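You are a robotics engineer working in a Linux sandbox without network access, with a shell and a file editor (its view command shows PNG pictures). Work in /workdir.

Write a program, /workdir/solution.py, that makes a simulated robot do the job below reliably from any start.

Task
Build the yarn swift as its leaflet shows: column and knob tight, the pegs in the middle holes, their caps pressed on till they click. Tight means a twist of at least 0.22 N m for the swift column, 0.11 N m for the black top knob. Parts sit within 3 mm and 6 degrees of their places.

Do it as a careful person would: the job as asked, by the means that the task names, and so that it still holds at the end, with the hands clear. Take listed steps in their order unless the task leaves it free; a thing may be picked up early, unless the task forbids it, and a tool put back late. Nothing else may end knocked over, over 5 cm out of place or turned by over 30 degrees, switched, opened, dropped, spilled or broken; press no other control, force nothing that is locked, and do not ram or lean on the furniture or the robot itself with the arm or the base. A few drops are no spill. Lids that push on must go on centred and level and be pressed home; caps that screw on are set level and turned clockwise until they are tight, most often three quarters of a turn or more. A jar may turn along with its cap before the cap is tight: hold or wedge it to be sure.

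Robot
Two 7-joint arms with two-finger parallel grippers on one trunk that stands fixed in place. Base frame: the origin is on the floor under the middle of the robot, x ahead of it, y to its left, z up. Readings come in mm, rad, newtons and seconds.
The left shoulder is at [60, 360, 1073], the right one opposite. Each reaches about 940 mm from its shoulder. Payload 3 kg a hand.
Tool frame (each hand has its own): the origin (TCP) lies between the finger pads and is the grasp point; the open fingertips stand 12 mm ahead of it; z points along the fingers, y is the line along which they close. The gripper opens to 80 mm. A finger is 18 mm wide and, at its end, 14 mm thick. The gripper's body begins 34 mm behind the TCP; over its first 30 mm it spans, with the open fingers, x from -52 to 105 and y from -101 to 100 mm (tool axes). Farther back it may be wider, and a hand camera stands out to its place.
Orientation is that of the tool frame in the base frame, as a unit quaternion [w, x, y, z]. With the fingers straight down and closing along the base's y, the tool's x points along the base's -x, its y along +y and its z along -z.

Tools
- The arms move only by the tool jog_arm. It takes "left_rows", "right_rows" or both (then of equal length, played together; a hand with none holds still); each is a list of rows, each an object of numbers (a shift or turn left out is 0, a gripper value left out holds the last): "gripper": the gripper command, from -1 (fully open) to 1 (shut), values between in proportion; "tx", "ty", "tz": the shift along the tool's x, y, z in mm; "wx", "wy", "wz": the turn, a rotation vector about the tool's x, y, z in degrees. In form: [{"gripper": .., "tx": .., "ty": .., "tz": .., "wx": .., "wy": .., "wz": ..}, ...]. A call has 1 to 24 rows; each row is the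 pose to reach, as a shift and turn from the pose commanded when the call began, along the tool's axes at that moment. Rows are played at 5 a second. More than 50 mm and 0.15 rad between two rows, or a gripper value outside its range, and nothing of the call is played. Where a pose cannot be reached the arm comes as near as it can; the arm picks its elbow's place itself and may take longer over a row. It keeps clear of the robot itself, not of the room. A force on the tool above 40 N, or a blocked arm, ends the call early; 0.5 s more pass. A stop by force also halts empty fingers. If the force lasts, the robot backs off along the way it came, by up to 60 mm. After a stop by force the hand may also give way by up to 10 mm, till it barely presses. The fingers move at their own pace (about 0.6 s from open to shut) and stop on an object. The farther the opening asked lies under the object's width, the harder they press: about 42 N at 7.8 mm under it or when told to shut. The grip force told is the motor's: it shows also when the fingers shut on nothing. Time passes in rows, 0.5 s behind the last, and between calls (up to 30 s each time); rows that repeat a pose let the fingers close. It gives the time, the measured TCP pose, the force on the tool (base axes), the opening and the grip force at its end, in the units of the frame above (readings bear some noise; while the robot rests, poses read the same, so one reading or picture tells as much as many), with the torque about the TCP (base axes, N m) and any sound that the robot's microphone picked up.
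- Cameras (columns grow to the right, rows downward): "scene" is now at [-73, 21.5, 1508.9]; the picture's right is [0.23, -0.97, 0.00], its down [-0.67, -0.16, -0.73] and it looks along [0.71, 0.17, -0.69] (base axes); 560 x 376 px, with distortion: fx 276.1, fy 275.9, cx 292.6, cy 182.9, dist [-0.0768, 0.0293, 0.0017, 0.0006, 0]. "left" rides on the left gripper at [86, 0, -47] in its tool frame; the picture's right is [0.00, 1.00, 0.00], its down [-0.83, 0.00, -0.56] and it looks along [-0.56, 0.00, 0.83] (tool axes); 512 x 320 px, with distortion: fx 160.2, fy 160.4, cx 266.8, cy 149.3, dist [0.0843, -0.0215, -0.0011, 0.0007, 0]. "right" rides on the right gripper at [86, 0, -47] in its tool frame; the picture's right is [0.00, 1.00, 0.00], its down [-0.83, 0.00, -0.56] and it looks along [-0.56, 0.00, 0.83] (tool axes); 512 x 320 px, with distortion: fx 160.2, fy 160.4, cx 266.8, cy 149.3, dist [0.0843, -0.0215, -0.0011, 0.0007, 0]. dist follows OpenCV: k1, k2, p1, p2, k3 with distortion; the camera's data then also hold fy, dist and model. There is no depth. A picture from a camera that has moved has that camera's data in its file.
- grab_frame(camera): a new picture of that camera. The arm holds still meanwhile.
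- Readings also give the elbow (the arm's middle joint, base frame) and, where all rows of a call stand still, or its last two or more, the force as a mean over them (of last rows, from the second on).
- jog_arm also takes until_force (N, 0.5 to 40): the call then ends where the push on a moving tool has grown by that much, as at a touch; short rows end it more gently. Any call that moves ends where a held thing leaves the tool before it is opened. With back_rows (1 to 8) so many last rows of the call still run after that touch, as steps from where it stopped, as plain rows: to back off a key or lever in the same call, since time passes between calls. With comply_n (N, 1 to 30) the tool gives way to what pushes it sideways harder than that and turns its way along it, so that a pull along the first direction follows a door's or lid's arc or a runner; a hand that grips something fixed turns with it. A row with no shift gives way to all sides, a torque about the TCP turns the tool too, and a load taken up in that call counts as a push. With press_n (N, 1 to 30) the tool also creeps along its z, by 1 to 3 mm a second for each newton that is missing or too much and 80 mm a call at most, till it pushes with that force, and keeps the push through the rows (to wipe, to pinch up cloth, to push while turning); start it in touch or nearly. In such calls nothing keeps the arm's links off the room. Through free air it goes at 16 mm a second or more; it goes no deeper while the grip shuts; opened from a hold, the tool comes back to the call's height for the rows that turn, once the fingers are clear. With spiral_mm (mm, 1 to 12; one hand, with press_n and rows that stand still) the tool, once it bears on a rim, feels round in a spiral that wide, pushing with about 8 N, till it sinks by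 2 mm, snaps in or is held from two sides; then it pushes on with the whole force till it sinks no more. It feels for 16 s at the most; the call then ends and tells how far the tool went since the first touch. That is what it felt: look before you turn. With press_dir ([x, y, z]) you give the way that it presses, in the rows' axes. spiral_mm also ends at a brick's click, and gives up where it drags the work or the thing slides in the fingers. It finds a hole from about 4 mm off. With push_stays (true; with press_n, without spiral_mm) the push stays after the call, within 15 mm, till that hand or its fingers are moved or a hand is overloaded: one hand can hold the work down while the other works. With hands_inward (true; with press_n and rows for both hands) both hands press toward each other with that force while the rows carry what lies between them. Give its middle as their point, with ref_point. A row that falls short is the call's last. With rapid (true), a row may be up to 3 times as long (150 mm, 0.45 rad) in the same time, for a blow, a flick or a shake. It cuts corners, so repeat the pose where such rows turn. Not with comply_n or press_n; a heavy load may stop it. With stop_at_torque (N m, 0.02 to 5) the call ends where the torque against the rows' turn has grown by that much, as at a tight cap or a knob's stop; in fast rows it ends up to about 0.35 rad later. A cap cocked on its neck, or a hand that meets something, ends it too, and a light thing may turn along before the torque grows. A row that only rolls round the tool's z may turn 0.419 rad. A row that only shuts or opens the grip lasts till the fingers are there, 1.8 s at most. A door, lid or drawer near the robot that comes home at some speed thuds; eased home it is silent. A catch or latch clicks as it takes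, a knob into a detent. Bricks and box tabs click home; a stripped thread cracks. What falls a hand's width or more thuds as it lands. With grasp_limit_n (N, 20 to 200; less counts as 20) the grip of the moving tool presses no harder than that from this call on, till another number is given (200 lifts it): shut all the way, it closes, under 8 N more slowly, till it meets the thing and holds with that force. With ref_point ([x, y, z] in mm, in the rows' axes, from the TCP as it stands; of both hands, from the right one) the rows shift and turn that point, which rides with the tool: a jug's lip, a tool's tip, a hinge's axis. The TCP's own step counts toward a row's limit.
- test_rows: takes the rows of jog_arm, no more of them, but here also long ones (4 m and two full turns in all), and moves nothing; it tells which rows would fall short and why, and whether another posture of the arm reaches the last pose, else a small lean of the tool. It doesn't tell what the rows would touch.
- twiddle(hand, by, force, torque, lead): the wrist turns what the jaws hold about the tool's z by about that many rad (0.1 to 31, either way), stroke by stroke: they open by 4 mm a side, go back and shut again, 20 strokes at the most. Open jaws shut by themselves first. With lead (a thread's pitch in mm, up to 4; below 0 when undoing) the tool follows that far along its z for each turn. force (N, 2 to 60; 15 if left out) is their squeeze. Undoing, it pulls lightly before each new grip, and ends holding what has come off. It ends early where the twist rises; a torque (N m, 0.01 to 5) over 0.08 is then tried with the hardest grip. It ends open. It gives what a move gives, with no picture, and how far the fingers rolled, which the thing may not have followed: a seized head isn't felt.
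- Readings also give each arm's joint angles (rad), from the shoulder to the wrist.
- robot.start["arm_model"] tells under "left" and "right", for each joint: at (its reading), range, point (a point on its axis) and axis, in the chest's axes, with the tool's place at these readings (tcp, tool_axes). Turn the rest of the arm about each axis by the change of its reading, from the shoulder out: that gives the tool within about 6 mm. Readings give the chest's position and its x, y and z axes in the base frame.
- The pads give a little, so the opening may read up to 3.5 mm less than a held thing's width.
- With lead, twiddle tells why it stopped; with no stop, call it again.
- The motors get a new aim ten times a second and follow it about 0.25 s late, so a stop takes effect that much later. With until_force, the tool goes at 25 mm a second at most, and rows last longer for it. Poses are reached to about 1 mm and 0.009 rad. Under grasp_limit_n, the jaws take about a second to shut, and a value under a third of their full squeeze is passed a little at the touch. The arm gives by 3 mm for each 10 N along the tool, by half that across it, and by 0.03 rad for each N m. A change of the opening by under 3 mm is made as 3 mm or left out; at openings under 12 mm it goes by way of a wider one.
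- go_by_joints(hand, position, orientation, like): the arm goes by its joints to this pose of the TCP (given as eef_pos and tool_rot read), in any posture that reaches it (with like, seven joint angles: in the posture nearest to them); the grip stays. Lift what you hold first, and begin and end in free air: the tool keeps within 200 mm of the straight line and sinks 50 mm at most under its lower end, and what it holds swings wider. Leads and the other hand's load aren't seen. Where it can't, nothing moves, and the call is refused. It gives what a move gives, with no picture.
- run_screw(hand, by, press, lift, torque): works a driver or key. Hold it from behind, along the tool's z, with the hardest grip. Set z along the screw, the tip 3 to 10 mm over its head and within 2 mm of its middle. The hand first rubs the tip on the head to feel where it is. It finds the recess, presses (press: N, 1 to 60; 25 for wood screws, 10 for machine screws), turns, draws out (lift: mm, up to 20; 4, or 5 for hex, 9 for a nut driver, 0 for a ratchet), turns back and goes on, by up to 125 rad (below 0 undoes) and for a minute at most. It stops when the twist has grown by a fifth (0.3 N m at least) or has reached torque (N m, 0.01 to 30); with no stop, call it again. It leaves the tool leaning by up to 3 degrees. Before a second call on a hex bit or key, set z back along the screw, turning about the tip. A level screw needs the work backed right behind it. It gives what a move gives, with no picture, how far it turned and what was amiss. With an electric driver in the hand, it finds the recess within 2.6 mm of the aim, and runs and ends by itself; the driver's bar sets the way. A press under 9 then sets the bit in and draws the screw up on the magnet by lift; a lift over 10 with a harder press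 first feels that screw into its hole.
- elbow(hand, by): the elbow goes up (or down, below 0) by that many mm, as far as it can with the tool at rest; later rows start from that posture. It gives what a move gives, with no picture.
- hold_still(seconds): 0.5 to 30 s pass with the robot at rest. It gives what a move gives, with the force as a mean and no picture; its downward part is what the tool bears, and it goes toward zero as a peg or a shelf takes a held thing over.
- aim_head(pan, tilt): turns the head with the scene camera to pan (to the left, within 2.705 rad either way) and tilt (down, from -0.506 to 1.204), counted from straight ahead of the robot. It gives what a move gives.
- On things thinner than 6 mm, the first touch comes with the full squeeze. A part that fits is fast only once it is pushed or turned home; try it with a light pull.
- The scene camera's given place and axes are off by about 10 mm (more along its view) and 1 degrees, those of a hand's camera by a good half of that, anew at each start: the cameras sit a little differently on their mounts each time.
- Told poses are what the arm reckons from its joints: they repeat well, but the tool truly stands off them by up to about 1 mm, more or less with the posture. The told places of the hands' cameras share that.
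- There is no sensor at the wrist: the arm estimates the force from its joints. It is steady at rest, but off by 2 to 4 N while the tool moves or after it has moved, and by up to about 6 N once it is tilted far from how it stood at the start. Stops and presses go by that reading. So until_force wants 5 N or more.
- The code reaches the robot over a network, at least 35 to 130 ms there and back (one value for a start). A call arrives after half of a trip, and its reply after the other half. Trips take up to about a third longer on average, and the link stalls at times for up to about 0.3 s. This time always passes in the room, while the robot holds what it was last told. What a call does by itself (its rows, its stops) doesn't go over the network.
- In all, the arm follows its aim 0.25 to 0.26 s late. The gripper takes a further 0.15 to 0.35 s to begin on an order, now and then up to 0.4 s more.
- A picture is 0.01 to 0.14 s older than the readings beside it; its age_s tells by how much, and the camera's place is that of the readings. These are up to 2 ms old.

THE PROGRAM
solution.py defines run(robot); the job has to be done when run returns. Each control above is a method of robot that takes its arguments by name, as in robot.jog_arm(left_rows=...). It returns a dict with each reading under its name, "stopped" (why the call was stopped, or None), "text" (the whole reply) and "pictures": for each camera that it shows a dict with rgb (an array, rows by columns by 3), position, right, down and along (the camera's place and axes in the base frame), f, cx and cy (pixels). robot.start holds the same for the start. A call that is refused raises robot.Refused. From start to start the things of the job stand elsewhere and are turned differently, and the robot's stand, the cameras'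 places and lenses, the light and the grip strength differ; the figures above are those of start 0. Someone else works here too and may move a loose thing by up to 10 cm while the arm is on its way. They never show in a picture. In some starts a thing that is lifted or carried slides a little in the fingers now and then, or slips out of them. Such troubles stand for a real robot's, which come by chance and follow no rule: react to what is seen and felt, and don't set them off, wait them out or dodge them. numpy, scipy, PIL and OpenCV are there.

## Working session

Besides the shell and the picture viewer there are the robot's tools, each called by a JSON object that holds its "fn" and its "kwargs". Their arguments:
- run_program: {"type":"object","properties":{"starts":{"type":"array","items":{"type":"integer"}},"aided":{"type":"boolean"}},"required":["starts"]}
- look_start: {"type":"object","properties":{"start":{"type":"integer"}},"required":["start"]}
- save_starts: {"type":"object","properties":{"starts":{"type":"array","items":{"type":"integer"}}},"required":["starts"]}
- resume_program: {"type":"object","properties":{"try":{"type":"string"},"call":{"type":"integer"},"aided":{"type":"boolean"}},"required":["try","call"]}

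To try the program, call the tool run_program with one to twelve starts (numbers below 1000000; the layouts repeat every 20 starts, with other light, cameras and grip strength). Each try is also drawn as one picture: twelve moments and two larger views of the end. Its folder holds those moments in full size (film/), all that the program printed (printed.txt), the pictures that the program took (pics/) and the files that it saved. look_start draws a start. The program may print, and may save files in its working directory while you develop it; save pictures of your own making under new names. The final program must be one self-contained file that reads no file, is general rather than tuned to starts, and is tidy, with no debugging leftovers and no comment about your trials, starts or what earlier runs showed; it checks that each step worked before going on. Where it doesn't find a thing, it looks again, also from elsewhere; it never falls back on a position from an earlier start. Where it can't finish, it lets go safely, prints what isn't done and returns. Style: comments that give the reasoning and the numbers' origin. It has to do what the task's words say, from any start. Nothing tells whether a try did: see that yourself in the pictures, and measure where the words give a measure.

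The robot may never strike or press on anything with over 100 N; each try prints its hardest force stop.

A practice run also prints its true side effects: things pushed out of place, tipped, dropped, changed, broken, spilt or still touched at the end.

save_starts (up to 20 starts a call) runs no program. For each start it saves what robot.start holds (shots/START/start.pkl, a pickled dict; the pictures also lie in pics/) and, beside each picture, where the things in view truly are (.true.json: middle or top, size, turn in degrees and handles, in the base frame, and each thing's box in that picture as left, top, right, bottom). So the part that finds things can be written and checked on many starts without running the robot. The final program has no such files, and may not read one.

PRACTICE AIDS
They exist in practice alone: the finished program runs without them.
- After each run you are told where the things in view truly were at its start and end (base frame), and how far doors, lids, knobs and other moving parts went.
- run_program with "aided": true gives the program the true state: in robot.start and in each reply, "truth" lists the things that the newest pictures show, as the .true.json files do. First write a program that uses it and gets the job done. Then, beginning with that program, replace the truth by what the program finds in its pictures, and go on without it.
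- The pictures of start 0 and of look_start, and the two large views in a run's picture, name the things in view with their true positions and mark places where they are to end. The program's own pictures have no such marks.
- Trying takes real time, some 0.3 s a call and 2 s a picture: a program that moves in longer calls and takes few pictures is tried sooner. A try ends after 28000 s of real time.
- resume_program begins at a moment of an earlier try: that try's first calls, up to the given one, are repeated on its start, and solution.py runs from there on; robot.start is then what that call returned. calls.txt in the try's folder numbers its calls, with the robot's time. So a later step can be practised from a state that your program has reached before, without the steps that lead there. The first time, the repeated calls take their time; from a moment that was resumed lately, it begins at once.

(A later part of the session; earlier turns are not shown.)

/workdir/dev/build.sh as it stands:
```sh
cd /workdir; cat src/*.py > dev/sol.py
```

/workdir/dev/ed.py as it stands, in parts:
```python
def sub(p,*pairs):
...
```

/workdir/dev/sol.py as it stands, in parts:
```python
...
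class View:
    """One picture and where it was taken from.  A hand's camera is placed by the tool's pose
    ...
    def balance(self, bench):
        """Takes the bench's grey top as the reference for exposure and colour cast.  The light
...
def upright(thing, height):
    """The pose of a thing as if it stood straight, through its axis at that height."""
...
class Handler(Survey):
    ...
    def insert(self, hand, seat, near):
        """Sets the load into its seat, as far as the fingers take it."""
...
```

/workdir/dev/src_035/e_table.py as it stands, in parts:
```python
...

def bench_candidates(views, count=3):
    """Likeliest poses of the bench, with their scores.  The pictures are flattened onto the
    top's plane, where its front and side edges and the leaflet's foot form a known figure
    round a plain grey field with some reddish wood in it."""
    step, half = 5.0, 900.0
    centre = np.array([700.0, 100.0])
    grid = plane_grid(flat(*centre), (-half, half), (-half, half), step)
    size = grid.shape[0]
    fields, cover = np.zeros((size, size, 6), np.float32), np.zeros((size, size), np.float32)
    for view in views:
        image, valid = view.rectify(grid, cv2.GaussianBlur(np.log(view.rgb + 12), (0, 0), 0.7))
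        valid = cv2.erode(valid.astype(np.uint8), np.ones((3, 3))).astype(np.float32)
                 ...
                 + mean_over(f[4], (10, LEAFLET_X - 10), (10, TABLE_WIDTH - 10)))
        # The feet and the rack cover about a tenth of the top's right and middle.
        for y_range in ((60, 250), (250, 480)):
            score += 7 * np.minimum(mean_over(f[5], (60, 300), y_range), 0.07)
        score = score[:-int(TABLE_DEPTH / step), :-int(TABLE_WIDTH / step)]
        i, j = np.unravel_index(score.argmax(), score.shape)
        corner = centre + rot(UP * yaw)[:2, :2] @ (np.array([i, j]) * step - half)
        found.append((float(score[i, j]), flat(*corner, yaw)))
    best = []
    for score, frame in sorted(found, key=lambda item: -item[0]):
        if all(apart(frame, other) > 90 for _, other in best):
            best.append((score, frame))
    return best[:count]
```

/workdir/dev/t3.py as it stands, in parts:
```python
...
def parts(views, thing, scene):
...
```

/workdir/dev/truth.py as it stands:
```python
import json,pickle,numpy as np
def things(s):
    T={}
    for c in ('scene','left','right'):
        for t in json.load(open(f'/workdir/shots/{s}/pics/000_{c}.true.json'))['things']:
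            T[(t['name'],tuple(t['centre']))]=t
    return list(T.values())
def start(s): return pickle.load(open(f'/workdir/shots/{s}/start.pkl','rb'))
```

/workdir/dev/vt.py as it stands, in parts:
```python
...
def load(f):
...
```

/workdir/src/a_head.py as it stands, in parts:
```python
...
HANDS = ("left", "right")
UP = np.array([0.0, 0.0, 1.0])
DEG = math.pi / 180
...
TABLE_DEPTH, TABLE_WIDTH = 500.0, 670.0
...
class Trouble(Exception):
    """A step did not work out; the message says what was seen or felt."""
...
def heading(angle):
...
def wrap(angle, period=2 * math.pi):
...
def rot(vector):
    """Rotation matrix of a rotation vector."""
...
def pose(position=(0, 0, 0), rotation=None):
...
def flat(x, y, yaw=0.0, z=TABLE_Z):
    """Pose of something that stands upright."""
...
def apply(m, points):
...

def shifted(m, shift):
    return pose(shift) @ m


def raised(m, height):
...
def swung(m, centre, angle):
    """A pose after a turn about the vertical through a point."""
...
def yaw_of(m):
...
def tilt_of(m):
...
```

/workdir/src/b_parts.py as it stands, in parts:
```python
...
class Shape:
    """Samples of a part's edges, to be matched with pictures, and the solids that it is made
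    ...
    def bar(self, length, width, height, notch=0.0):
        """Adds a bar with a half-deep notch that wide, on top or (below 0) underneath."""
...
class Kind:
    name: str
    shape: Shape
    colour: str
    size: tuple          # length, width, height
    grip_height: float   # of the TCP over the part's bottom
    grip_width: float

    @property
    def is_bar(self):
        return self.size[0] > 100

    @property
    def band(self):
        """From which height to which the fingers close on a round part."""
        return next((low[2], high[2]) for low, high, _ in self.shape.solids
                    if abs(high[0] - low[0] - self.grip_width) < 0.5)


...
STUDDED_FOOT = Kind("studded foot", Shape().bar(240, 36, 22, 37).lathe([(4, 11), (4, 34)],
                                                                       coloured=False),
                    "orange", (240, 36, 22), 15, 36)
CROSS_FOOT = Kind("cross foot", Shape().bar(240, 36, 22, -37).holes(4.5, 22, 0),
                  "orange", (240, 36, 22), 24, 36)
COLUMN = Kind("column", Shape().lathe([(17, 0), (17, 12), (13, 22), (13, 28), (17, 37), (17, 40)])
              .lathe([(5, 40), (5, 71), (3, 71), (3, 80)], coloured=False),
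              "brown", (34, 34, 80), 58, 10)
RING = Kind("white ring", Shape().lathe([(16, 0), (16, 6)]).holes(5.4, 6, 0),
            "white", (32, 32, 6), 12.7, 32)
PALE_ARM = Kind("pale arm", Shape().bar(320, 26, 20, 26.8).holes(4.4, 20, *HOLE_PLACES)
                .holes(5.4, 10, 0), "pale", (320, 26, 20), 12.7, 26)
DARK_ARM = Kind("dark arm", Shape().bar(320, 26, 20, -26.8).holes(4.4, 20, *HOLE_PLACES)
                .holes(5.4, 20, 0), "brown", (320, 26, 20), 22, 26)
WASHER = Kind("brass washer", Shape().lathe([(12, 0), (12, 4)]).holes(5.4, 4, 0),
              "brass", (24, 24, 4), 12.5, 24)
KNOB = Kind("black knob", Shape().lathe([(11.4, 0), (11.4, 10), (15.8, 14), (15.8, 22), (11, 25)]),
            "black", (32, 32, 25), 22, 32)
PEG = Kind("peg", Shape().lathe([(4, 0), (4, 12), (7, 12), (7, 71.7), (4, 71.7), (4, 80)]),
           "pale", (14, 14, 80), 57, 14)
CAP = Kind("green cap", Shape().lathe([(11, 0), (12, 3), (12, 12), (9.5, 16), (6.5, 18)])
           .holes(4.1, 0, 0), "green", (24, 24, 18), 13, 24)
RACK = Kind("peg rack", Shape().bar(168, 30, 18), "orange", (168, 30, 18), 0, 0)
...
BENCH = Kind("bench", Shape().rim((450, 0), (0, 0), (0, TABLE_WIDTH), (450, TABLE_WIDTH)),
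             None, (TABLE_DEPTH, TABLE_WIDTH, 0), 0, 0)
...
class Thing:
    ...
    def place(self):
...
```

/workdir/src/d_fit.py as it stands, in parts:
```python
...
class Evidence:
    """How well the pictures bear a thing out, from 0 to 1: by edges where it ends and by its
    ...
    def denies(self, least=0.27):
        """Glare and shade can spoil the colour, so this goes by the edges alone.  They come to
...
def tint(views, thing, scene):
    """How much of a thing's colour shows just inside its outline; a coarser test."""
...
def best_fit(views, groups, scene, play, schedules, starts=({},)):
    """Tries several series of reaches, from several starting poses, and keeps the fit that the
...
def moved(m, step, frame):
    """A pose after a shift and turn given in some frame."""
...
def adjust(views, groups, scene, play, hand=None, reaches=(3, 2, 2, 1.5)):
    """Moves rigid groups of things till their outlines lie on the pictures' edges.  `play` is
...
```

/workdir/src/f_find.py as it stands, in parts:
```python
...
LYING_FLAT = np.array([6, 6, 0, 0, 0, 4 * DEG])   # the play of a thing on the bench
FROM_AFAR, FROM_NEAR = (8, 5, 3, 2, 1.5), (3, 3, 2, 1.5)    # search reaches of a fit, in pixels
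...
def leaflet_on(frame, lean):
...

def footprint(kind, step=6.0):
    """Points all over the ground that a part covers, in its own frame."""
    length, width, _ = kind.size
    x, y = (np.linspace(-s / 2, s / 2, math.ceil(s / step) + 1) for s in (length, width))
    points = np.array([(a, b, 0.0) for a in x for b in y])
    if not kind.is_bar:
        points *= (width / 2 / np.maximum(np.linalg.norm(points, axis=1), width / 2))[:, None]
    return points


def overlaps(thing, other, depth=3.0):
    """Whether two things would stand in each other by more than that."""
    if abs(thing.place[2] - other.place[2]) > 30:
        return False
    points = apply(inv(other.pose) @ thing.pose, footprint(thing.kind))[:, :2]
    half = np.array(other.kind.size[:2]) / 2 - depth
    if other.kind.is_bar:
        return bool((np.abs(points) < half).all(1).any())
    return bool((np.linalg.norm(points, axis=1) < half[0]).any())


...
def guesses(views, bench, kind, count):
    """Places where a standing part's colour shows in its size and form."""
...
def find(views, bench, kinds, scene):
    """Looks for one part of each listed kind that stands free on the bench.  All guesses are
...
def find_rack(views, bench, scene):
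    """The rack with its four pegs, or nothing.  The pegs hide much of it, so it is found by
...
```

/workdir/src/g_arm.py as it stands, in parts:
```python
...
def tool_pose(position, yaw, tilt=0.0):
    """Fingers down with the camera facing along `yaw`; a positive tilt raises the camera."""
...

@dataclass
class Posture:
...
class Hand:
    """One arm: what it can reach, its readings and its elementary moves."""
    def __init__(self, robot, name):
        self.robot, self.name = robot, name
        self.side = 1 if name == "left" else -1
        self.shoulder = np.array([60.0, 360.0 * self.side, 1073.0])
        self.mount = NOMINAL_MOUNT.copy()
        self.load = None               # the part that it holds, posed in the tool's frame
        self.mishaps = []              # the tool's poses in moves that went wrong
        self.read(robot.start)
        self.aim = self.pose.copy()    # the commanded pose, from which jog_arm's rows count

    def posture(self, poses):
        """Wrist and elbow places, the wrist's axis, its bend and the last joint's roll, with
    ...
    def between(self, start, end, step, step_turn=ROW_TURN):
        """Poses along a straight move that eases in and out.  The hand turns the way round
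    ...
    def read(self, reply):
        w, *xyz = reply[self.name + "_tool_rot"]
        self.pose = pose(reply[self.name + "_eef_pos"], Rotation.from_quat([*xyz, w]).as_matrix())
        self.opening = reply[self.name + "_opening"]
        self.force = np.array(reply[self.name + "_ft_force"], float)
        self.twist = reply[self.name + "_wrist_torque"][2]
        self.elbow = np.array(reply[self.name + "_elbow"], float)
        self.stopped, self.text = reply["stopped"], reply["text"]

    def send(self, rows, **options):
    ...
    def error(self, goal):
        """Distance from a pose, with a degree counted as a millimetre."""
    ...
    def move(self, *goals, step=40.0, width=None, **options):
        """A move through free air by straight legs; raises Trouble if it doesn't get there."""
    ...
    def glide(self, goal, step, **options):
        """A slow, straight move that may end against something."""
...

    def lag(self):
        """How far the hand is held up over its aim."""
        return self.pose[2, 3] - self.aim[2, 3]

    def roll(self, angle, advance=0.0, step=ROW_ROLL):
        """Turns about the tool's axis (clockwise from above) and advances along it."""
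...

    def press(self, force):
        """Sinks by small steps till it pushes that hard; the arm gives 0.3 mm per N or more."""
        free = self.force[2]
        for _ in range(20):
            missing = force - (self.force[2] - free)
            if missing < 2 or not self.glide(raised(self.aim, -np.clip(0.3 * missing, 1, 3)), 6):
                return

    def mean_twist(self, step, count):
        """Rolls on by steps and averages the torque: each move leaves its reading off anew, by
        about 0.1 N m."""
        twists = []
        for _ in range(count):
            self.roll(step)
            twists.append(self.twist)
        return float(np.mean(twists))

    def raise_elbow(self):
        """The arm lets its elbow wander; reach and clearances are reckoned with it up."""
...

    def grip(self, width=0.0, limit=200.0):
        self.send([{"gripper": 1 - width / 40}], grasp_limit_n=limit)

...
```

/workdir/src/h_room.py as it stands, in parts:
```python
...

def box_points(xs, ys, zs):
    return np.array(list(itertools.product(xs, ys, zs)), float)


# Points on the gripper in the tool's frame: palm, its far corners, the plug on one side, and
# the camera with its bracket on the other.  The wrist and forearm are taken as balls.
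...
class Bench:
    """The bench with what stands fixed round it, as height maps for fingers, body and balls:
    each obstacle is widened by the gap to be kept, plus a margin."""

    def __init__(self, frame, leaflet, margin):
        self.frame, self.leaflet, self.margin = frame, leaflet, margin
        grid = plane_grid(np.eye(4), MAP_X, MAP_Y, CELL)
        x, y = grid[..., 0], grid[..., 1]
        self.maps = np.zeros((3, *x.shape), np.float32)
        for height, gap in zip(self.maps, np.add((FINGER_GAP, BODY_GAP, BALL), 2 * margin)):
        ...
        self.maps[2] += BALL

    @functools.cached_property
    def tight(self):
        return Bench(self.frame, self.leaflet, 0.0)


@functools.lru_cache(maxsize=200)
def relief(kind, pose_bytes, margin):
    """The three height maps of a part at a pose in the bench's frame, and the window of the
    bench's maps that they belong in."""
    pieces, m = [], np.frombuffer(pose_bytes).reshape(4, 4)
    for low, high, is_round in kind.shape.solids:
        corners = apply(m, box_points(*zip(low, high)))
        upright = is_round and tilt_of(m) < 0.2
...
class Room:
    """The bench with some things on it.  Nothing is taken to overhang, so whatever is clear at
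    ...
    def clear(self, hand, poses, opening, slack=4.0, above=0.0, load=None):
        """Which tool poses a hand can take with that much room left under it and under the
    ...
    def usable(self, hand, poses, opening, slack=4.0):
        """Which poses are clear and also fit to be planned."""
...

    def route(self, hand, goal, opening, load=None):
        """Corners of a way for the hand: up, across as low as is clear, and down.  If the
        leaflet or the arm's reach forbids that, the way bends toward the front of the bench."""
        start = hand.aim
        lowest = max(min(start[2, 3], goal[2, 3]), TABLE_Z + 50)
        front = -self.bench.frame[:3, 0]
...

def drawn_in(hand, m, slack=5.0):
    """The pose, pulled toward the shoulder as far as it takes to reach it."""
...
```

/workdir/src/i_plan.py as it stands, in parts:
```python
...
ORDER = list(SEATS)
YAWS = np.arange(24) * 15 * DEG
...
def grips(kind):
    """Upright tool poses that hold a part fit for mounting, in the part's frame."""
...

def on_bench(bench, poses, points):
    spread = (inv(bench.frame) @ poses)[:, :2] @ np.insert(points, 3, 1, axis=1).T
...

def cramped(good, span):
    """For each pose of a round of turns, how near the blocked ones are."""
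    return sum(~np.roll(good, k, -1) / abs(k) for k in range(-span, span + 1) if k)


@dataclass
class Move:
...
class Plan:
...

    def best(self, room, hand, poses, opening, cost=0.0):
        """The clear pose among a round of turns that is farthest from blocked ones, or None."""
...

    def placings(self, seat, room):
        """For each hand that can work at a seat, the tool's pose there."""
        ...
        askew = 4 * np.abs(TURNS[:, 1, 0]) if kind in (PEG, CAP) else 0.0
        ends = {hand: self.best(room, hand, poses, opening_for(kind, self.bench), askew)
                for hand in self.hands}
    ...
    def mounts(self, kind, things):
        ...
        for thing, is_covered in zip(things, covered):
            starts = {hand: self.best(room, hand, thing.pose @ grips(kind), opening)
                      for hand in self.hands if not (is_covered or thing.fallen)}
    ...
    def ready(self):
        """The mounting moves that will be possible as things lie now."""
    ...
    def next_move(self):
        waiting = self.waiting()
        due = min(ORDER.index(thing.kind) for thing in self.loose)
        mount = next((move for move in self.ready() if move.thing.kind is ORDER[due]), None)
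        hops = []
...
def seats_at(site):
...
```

```bash
cd /workdir/dev && sh build.sh && export OMP_NUM_THREADS=1 && (python3 t_b2.py $(seq 120 129) > /tmp/a.txt 2>&1 & python3 t_b2.py $(seq 130 139) > /tmp/b.txt 2>&1; wait; cat /tmp/a.txt /tmp/b.txt); ls /tmp/*.py 2>/dev/null; tail -12 ../runs/035_start164/printed.txt | cut -c1-300
```

```text
120 *4.08(2,0.5) 2.60(92,8.0) 2.28(156,-19.0)
121 *3.67(15,-1.0) 2.51(100,6.5) 2.32(130,-7.0)
122 *4.01(16,-1.7) 2.96(114,5.8) 2.77(135,-7.7)
123 *4.27(2,0.5) 2.60(103,-8.5) 2.17(146,17.0)
124 *3.74(9,0.5) 2.65(693,89.0) 2.63(763,90.5)
125 *3.20(17,-1.0) 2.72(131,6.5) 2.46(487,-70.0)
126 *3.86(9,-1.0) 2.34(132,-8.5) 2.22(206,11.0)
127 *4.22(7,0.5) 2.59(100,8.0) 2.50(481,-70.0)
128 *3.16(13,0.5) 2.56(141,12.5) 2.39(753,89.0)
129 *3.49(7,0.5) 2.34(132,9.5) 2.31(525,12.5)
130 *3.45(8,0.5) 2.41(109,6.5) 2.24(164,-7.0)
131 *3.50(3,-1.0) 2.70(555,5.0) 2.69(464,89.0)
132 *4.39(7,-1.0) 2.68(114,-7.0) 2.38(126,8.0)
133 *3.58(8,-1.0) 2.62(109,5.0) 2.25(485,9.5)
134 *3.58(27,-2.5) 2.36(133,9.5) 2.32(199,17.0)
135 *3.23(3,-1.0) 2.80(114,8.0) 2.24(394,-70.0)
136 *3.76(8,0.5) 2.79(101,6.5) 2.54(189,21.5)
137 *3.24(11,0.5) 2.39(119,9.5) 2.39(99,8.0)
138 *4.32(3,0.5) 2.31(175,9.5) 2.06(678,20.0)
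139 *3.64(18,-1.0) 2.30(748,-43.0) 2.29(198,17.0)
/tmp/r.py
/tmp/t.py
```

```bash
cd /workdir/dev && cat > /tmp/e1.py <<'E'
import sys; sys.path.insert(0,'/workdir/dev')
from ed import *
# ---- parts
sub('b_parts.py','''    @property
    def racked(self):''','''    @property
    def top(self):
        return apply(self.pose, self.kind.shape.points)[:, 2].max()

    @property
    def racked(self):''')
s=open('/workdir/src/b_parts.py').read()
s+='''

@functools.cache
def ground(kind, margin, height=0.0, step=10.0):
    """Points all over a part's underside, widened by a margin and raised to a height."""
    length, width, _ = kind.size
    x, y = (np.linspace(-s / 2, s / 2, math.ceil(s / step) + 1) for s in (length, width))
    points = box_points(x, y, [0])
    if not kind.is_bar:
        points *= (width / 2 / np.maximum(np.linalg.norm(points, axis=1), width / 2))[:, None]
    return points * (1 + 2 * margin / np.array([length, width, 1])) + height * UP
'''
open('/workdir/src/b_parts.py','w').write(s)
between('f_find.py','def footprint','def overlaps','')
sub('f_find.py','footprint(thing.kind))','ground(thing.kind, 0, step=6))')
between('i_plan.py','@functools.cache\ndef ground','def on_bench','')
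between('h_room.py','def box_points','# Points on the gripper','')
sub('a_head.py','def shifted(m','''def box_points(xs, ys, zs):
    return np.array(list(itertools.product(xs, ys, zs)), float)


def shifted(m''')
# ---- bench
sub('e_table.py','''def bench_candidates(views, count=3):
    """Likeliest poses of the bench, with their scores.  The pictures are flattened onto the
    top's plane, where its front and side edges and the leaflet's foot form a known figure
    round a plain grey field with some reddish wood in it."""''','''def likeliest_bench(views):
    """A score and the bench's pose.  The pictures are flattened onto the top's plane, where its
    front and side edges and the leaflet's foot form a known figure round a plain grey field
    with some reddish wood in it.  The bench scores over 3, other things less."""''')
between('e_table.py','    best = []\n',None,'    return max(found, key=lambda item: item[0])\n')
# ---- arm
sub('g_arm.py','''        self.read(robot.start)
''','''        self.clicks = 0                # how many it has heard
        self.read(robot.start)
''','''        self.stopped, self.text = reply["stopped"], reply["text"]
''','''        self.stopped, sounds = reply["stopped"], reply["text"].partition("heard:")[2]
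        self.clicks += "snap" in sounds or "click" in sounds
''','''    def lag(self):''','''    def retreat(self, height):
        """Goes up as well as it can, wherever a trouble has left it."""
        self.glide(drawn_in(self, raised(self.aim, height)), 12)
        if self.error(self.aim) > 2:
            self.aim = self.pose.copy()

    def lag(self):''','''    def grip(self,''','''    def load_points(self):
        """Points over its load's bottom and top, in the tool's frame."""
        if self.load is None:
            return None
        kind = self.load.kind
        return apply(self.load.pose, np.vstack([ground(kind, 0, z) for z in (0, kind.size[2])]))

    def grip(self,''')
between('g_arm.py','    def press(self','    def mean_twist','''    def press(self, force, depth):
        """Sinks by small steps till it pushes that hard or hears a click; False if it sinks by
        more than `depth` instead.  The arm gives 0.3 mm per N or more."""
        free, floor, clicks = self.force[2], self.pose[2, 3] - depth, self.clicks
        for _ in range(20):
            missing = force - (self.force[2] - free)
            if missing < 2 or self.clicks > clicks:
                return True
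            step = np.clip(0.3 * missing, 1, 2.5)
            if self.pose[2, 3] < floor or not self.glide(raised(self.aim, -step), 6):
                break
        return False

''')
# ---- room
sub('h_room.py','''    def route(self, hand, goal, opening, load=None):''','''    def best(self, hand, poses, opening, cost=0.0):
        """The usable pose among a round of turns that is farthest from blocked ones, or None."""
        good = self.usable(hand, poses, opening)
        if not good.any():
            return None
        cost = cost + cramped(good, 2) + 0.2 * np.abs(hand.posture(poses).roll)
        return poses[np.argmin(np.where(good, cost, np.inf))]

    def route(self, hand, goal, opening):''','''        start = hand.aim
''','''        start, load = hand.aim, hand.load_points()
''','''def drawn_in(''','''def cramped(good, span):
    """For each pose of a round of turns, how near the blocked ones are."""
    return sum(~np.roll(good, k, -1) / abs(k) for k in range(-span, span + 1) if k)


def drawn_in(''')
between('i_plan.py','def cramped','@dataclass','')
between('i_plan.py','    def best(self','    def placings','')
sub('i_plan.py','self.best(room, hand, poses, opening_for','room.best(hand, poses, opening_for','self.best(room, hand, thing.pose @ grips(kind), opening)','room.best(hand, thing.pose @ grips(kind), opening)',
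'''        due = min(ORDER.index(thing.kind) for thing in self.loose)
        mount = next((move for move in self.ready() if move.thing.kind is ORDER[due]), None)''','''        mount = next((move for move in self.ready() if move.thing.kind is self.seats[0].kind), None)''')
E
python3 /tmp/e1.py
cat > /workdir/src/j_swift.py <<'E'


# ---------------------------------------------------------------------------- the swift

# What each part sits on, and how far it can shift and turn there: the holes and notches are
# about 0.8 wider than what goes in them, and the arms spin and rock on the ring.
BEARERS = {CROSS_FOOT: [STUDDED_FOOT], COLUMN: [STUDDED_FOOT], RING: [COLUMN], PALE_ARM: [COLUMN],
           DARK_ARM: [PALE_ARM], WASHER: [COLUMN], KNOB: [COLUMN], PEG: [PALE_ARM, DARK_ARM],
           CAP: [PEG]}
PLAY = {kind: np.array([0.3, 0.3, 0.2, 0, 0, 0]) for kind in ORDER} | {
    STUDDED_FOOT: np.array([4, 4, 0.3, 0, 0, 3 * DEG]),
    CROSS_FOOT: np.array([0.3, 0.3, 0.2, 0, 0, DEG]),
    PALE_ARM: np.array([0.3, 0.3, 0.3, DEG, DEG, 4 * DEG]),
    DARK_ARM: np.array([0.2, 0.2, 0.2, 0, 0.5 * DEG, DEG]),
    PEG: np.array([0.3, 0.3, 0.3, 2 * DEG, 2 * DEG, 0])}
# The threads' pitches, and the turns from where a part first rests on its thread to its seat.
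THREADS = {COLUMN: (1.25, 4.0), KNOB: (1.0, 6.0)}


class Swift:
    """All seats of the swift, filled or not, each riding on the part that bears it."""

    def __init__(self, site):
        self.site, self.parts = site, seats_at(site)
        self.foot, self.bearer, self.offset = self.parts[0], {}, {}
        for part in self.parts[1:]:
            offsets = {other: apply(inv(other.pose), part.place) for other in self.parts
                       if other.kind in BEARERS[part.kind]}
            bearer = min(offsets, key=lambda other: np.abs(offsets[other][:2]) @ (1, 2))
            self.bearer[part], self.offset[part] = bearer, offsets[bearer]
        self.rise = {kind: pitch * turns for kind, (pitch, turns) in THREADS.items()}
        self.leaning = []    # pegs that the last fit saw wedged in their holes

    def part(self, kind):
        return next(part for part in self.parts if part.kind is kind)

    def built(self):
        return [part for part in self.parts if part.present]

    def empty_seats(self):
        return [part for part in self.parts if not part.present]

    def with_riders(self, part):
        return [part] + [rider for other in self.parts if self.bearer.get(other) is part
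                         for rider in self.with_riders(other)]

    def outermost(self):
        """The parts that nothing holds down yet."""
        built = self.built()
        return [part for part in built if part.kind in (PEG, built[-1].kind)
                and not any(rider.present for rider in self.with_riders(part)[1:])]

    def poses_if(self, part, new_pose):
        """Where a part and its riders would be if it moved."""
        change = new_pose @ inv(part.pose)
        return {rider: change @ rider.pose for rider in self.with_riders(part)}

    def settle(self):
        """Puts each part upright in the middle of its play; only turns are kept."""
        put(self.poses_if(self.foot, flat(*self.foot.place[:2], yaw_of(self.foot.pose))))
        for part, bearer in self.bearer.items():
            offset = self.offset[part] + part.present * self.rise.get(part.kind, 0) * UP
            turn = rot(UP * yaw_of(inv(bearer.pose) @ part.pose))
            put(self.poses_if(part, bearer.pose @ pose(offset, turn)))

    def likeliest_turn(self, views, scene, bars, movers, most):
        """The poses of some parts after that turn about the column, of up to so many degrees,
        which lays the bars best on their colours."""
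        known, rated = {part: part.pose for part in movers}, []
        for angle in np.arange(-most, most + 1, 3) * DEG:
            poses = {part: swung(m, self.foot.place, angle) for part, m in known.items()}
            put(poses)
            rated.append((sum(tint(views, bar, scene) for bar in bars) - 0.1 * abs(angle), poses))
        put(known)
        return max(rated, key=lambda item: item[0])[1]

    def fit(self, views, scene):
        """Corrects all poses.  Feet or arms that the pictures hardly bear out have probably
        turned, and such a peg probably leans."""
        def doubted(part, least=0.42):
            return Evidence(views, part, scene).denies(least)

        self.settle()
        built, schedules = self.built(), (FROM_NEAR, FROM_AFAR)
        groups, play = [self.with_riders(p) for p in built], [PLAY[p.kind] for p in built]
        best_fit(views, groups, scene, play, schedules)
        feet, arms = self.parts[:2], [self.part(PALE_ARM), self.part(DARK_ARM)]
        for bars, movers, most in ((feet, feet, 45), (arms, self.with_riders(arms[0]), 180)):
            bars = [bar for bar in bars if bar.present]
            if any(map(doubted, bars)):
                turned = self.likeliest_turn(views, scene, bars, movers, most)
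                best_fit(views, groups, scene, play, schedules, ({}, turned))
        pegs = [part for part in built if part.kind is PEG]
        for peg in pegs:
            if doubted(peg, 0.5):
                # A peg pivots in the mouth of its hole, 12 over its bottom, and rises as it leans.
                leans = [pose(12 * UP, rot(lean * DEG * heading(way))) @ pose((lean / 3 - 12) * UP)
                         for lean in (7, 14) for way in YAWS[::3]]
                best_fit(views, [self.with_riders(peg)], scene, PLAY[PEG] * (3, 3, 5, 2, 2, 0),
                         [FROM_NEAR], [{}] + [self.poses_if(peg, peg.pose @ m) for m in leans])
        self.leaning = [peg for peg in pegs if tilt_of(peg.pose) > 5 * DEG
                        and Evidence(views, peg, scene).edges > 0.4]

    def askew(self):
        """How far the arms are turned: while parts are still to come, from where room was
        planned for them, and in the end from lying along the feet."""
        wanted = self.site if self.empty_seats() else self.foot.pose
        return wrap(yaw_of(self.part(PALE_ARM).pose) - yaw_of(wanted), math.pi / 2)
E
cat > /workdir/src/k_survey.py <<'E'


# ---------------------------------------------------------------------------- the survey

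BARS = [CROSS_FOOT, STUDDED_FOOT, PALE_ARM, DARK_ARM]
SMALL_PARTS = [COLUMN, KNOB, RING, WASHER, CAP, CAP, CAP, CAP]
KIT = [*BARS, *SMALL_PARTS, RACK, PEG, PEG, PEG, PEG]
# Where each hand looks from, in the bench's frame: x, y, height and the camera's heading.
OVERVIEWS = {"left": ((90, 540, 230, 0), (110, 300, 230, 0), (260, 440, 180, 0)),
             "right": ((90, 230, 230, 0), (130, 20, 200, 0), (310, 60, 160, 10 * DEG))}
UNSEEN = Kind("anything", Shape().bar(TABLE_DEPTH, TABLE_WIDTH, 95), None,
              (TABLE_DEPTH, TABLE_WIDTH, 95), 0, 0)


def parking(hand):
    """Beside the body, clear of the bench, of the other arm and of the head's view."""
    return tool_pose((360, 470 * hand.side, 1040), 0)


class Survey:
    """Finds the bench, calibrates the hands' cameras and finds every part."""

    def __init__(self, robot):
        self.robot = robot
        self.hands = [Hand(robot, name) for name in HANDS]
        self.bench, self.things = None, []
        self.busy = None    # the hand that is over the bench

    def scene(self):
        return [self.bench.leaflet, *self.things]

    def room(self, *left_out):
        return Room(self.bench, [t for t in self.things if t not in left_out])

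    def unseen_room(self):
        """The room as it must be taken while any part may stand anywhere."""
        middle = self.bench.frame @ pose((TABLE_DEPTH / 2, TABLE_WIDTH / 2, 0))
        return Room(self.bench, self.things + [Thing(UNSEEN, middle)])

    def busy_first(self):
        return sorted(self.hands, key=lambda hand: hand is not self.busy)

    def hand_for(self, place):
        """The busy hand if it reaches a place with ease, else the one that reaches it better."""
        return max(self.busy_first(),
                   key=lambda hand: min(hand.posture(tool_pose(place, 0)).slack, 40))

    def go(self, hand, goal, room, width=None):
        """Takes a hand to a pose, once the other one has made way."""
        if self.busy not in (None, hand):
            self.park(room)
        self.busy = hand
        first, *corners = room.route(hand, goal, max(hand.opening, width or 0))
        # The fingers only move once they are clear of everything.
        if math.dist(first[:3, 3], hand.aim[:3, 3]) > 1:
            hand.move(first)
        hand.raise_elbow()
        hand.move(*corners, width=width)

    def park(self, room):
        if self.busy is not None:
            self.go(self.busy, parking(self.busy), room)
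            self.busy = None

    def look(self, hand):
        return hand.look().balance(self.bench)

    def look_from(self, hand, x, y, height, yaw):
        """A picture from as near to this place as the hand can get; none if it can't."""
        room = self.unseen_room()
        goal = tool_pose(apply(self.bench.frame, (x, y, height)), yaw + yaw_of(self.bench.frame))
        goal = drawn_in(hand, goal, 25.0)
        for back, up in sorted(itertools.product((0, 30, 60, 100), (0, 35, 70, 105)), key=sum):
            m = shifted(goal, up * UP - back * self.bench.frame[:3, 0])
            if room.clear(hand, m[None], 80, above=18.0)[0]:
                self.go(hand, m, room, 80)
                return [self.look(hand)]
        return []

    def look_near(self, place, hand=None):
        """Close pictures of a place from all round, as far as the wrist turns."""
        hand = hand or self.hand_for(place)
        x, y, _ = apply(inv(self.bench.frame), place)
        bearing = hand.bearing(place) - yaw_of(self.bench.frame)
        return [view for turn in (90, 0, -90, -180)
                for view in self.look_from(hand, x, y, 130, bearing + hand.side * turn * DEG)]

    def overview(self, hand):
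        return [view for place in OVERVIEWS[hand.name] for view in self.look_from(hand, *place)]

    def more_views(self):
        """Rounds of further pictures, each from a new side; the first round is empty."""
        yield []
        for yaw in (0, 80 * DEG, -80 * DEG):
            yield [view for y in (70, 330, 590) for x in (270, 120) for view in self.look_from(
                self.hand_for(apply(self.bench.frame, (x, y, 0))), x, y, 150, yaw)]

    def missing(self, kinds):
        kinds = list(kinds)
        for thing in self.things:
            if thing.kind in kinds:
                kinds.remove(thing.kind)
        return kinds

    def find_bench(self):
        start = self.robot.start
        views = [View(start["pictures"][hand.name], Hand(self.robot, hand.name))
                 for hand in self.hands]
        for hand in self.hands:
            hand.move(parking(hand), step=45.0)
        pan, tilt = start["head pan, tilt"]
        for turn in (0.0, 0.3, -0.3):
            if turn:
                self.robot.aim_head(pan=pan + turn, tilt=tilt)
            views.append(View(self.robot.grab_frame(camera="scene")["pictures"]["scene"]))
            score, frame = likeliest_bench(views)
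            if score > 3:
                break
        # Until the cameras are calibrated, the bench may be 30 mm off and the leaflet upright.
        self.bench = Bench(frame, leaflet_on(frame, 3 * DEG), 15.0)

    def calibrate(self, hand):
        """Fits the camera's mount.  As the wrist turns, a wrong mount makes the bars seem to
        move, and at a wrong height they seem too long or too short."""
        views, bars = self.overview(hand), []
        for kind in BARS:
            bars += [guess for guess in guesses(views, self.bench, kind, 3)
                     if not any(overlaps(guess, other) for other in bars)][:1]
        if not bars:
            raise Trouble("no bar of the swift shows on the bench")
        groups, scene = [[bar] for bar in bars], self.scene()
        adjust(views, groups, scene, 2 * LYING_FLAT, reaches=(8, 5))
        views += self.look_near(apply(self.bench.frame, (170, 330 + 90 * hand.side, 0)), hand)
        adjust(views, groups, scene, 2 * LYING_FLAT, hand, (20, 14, 10, 7, 5, 3))
        return views

    def fit_bench(self, views):
        top, leaflet = Thing(BENCH, self.bench.frame), leaflet_on(self.bench.frame, 11 * DEG)
        scene = [leaflet, *self.things]
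        adjust(views, [[top, leaflet]], scene, np.array([20, 20, 0, 0, 0, 3 * DEG]),
               reaches=(12, 8, 5, 3))
        adjust(views, [[leaflet]], scene, np.array([5, 8, 0, 0, 5 * DEG, DEG]),
               reaches=(12, 8, 5, 3, 2))
        adjust(views, [[top]], scene, LYING_FLAT)
        self.bench = Bench(top.pose, leaflet, 2.0)

    def find_parts(self, views):
        self.things += find(views, self.bench, self.missing(BARS), self.scene())
        if self.missing([RACK]):
            self.things += find_rack(views, self.bench, self.scene())
        self.things += find(views, self.bench, self.missing(SMALL_PARTS), self.scene())

    def survey(self):
        self.things, views = [], []
        self.park(self.bench and self.unseen_room())
        self.find_bench()
        for hand in self.hands:
            views += self.calibrate(hand)
            self.fit_bench(views)
        for more in self.more_views():
            views += more
            self.find_parts(views)
            if not self.missing(KIT):
                break
        else:
            raise Trouble(f"the {self.missing(KIT)[0].name} is nowhere to be seen")
        for hand in self.hands:
            own = [view for view in views if view.hand is hand]
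            groups = [[thing] for thing in self.things if thing.kind is not RACK]
            adjust(own, groups, self.scene(), LYING_FLAT / 3, hand)
E
```

```text
(no output)
```

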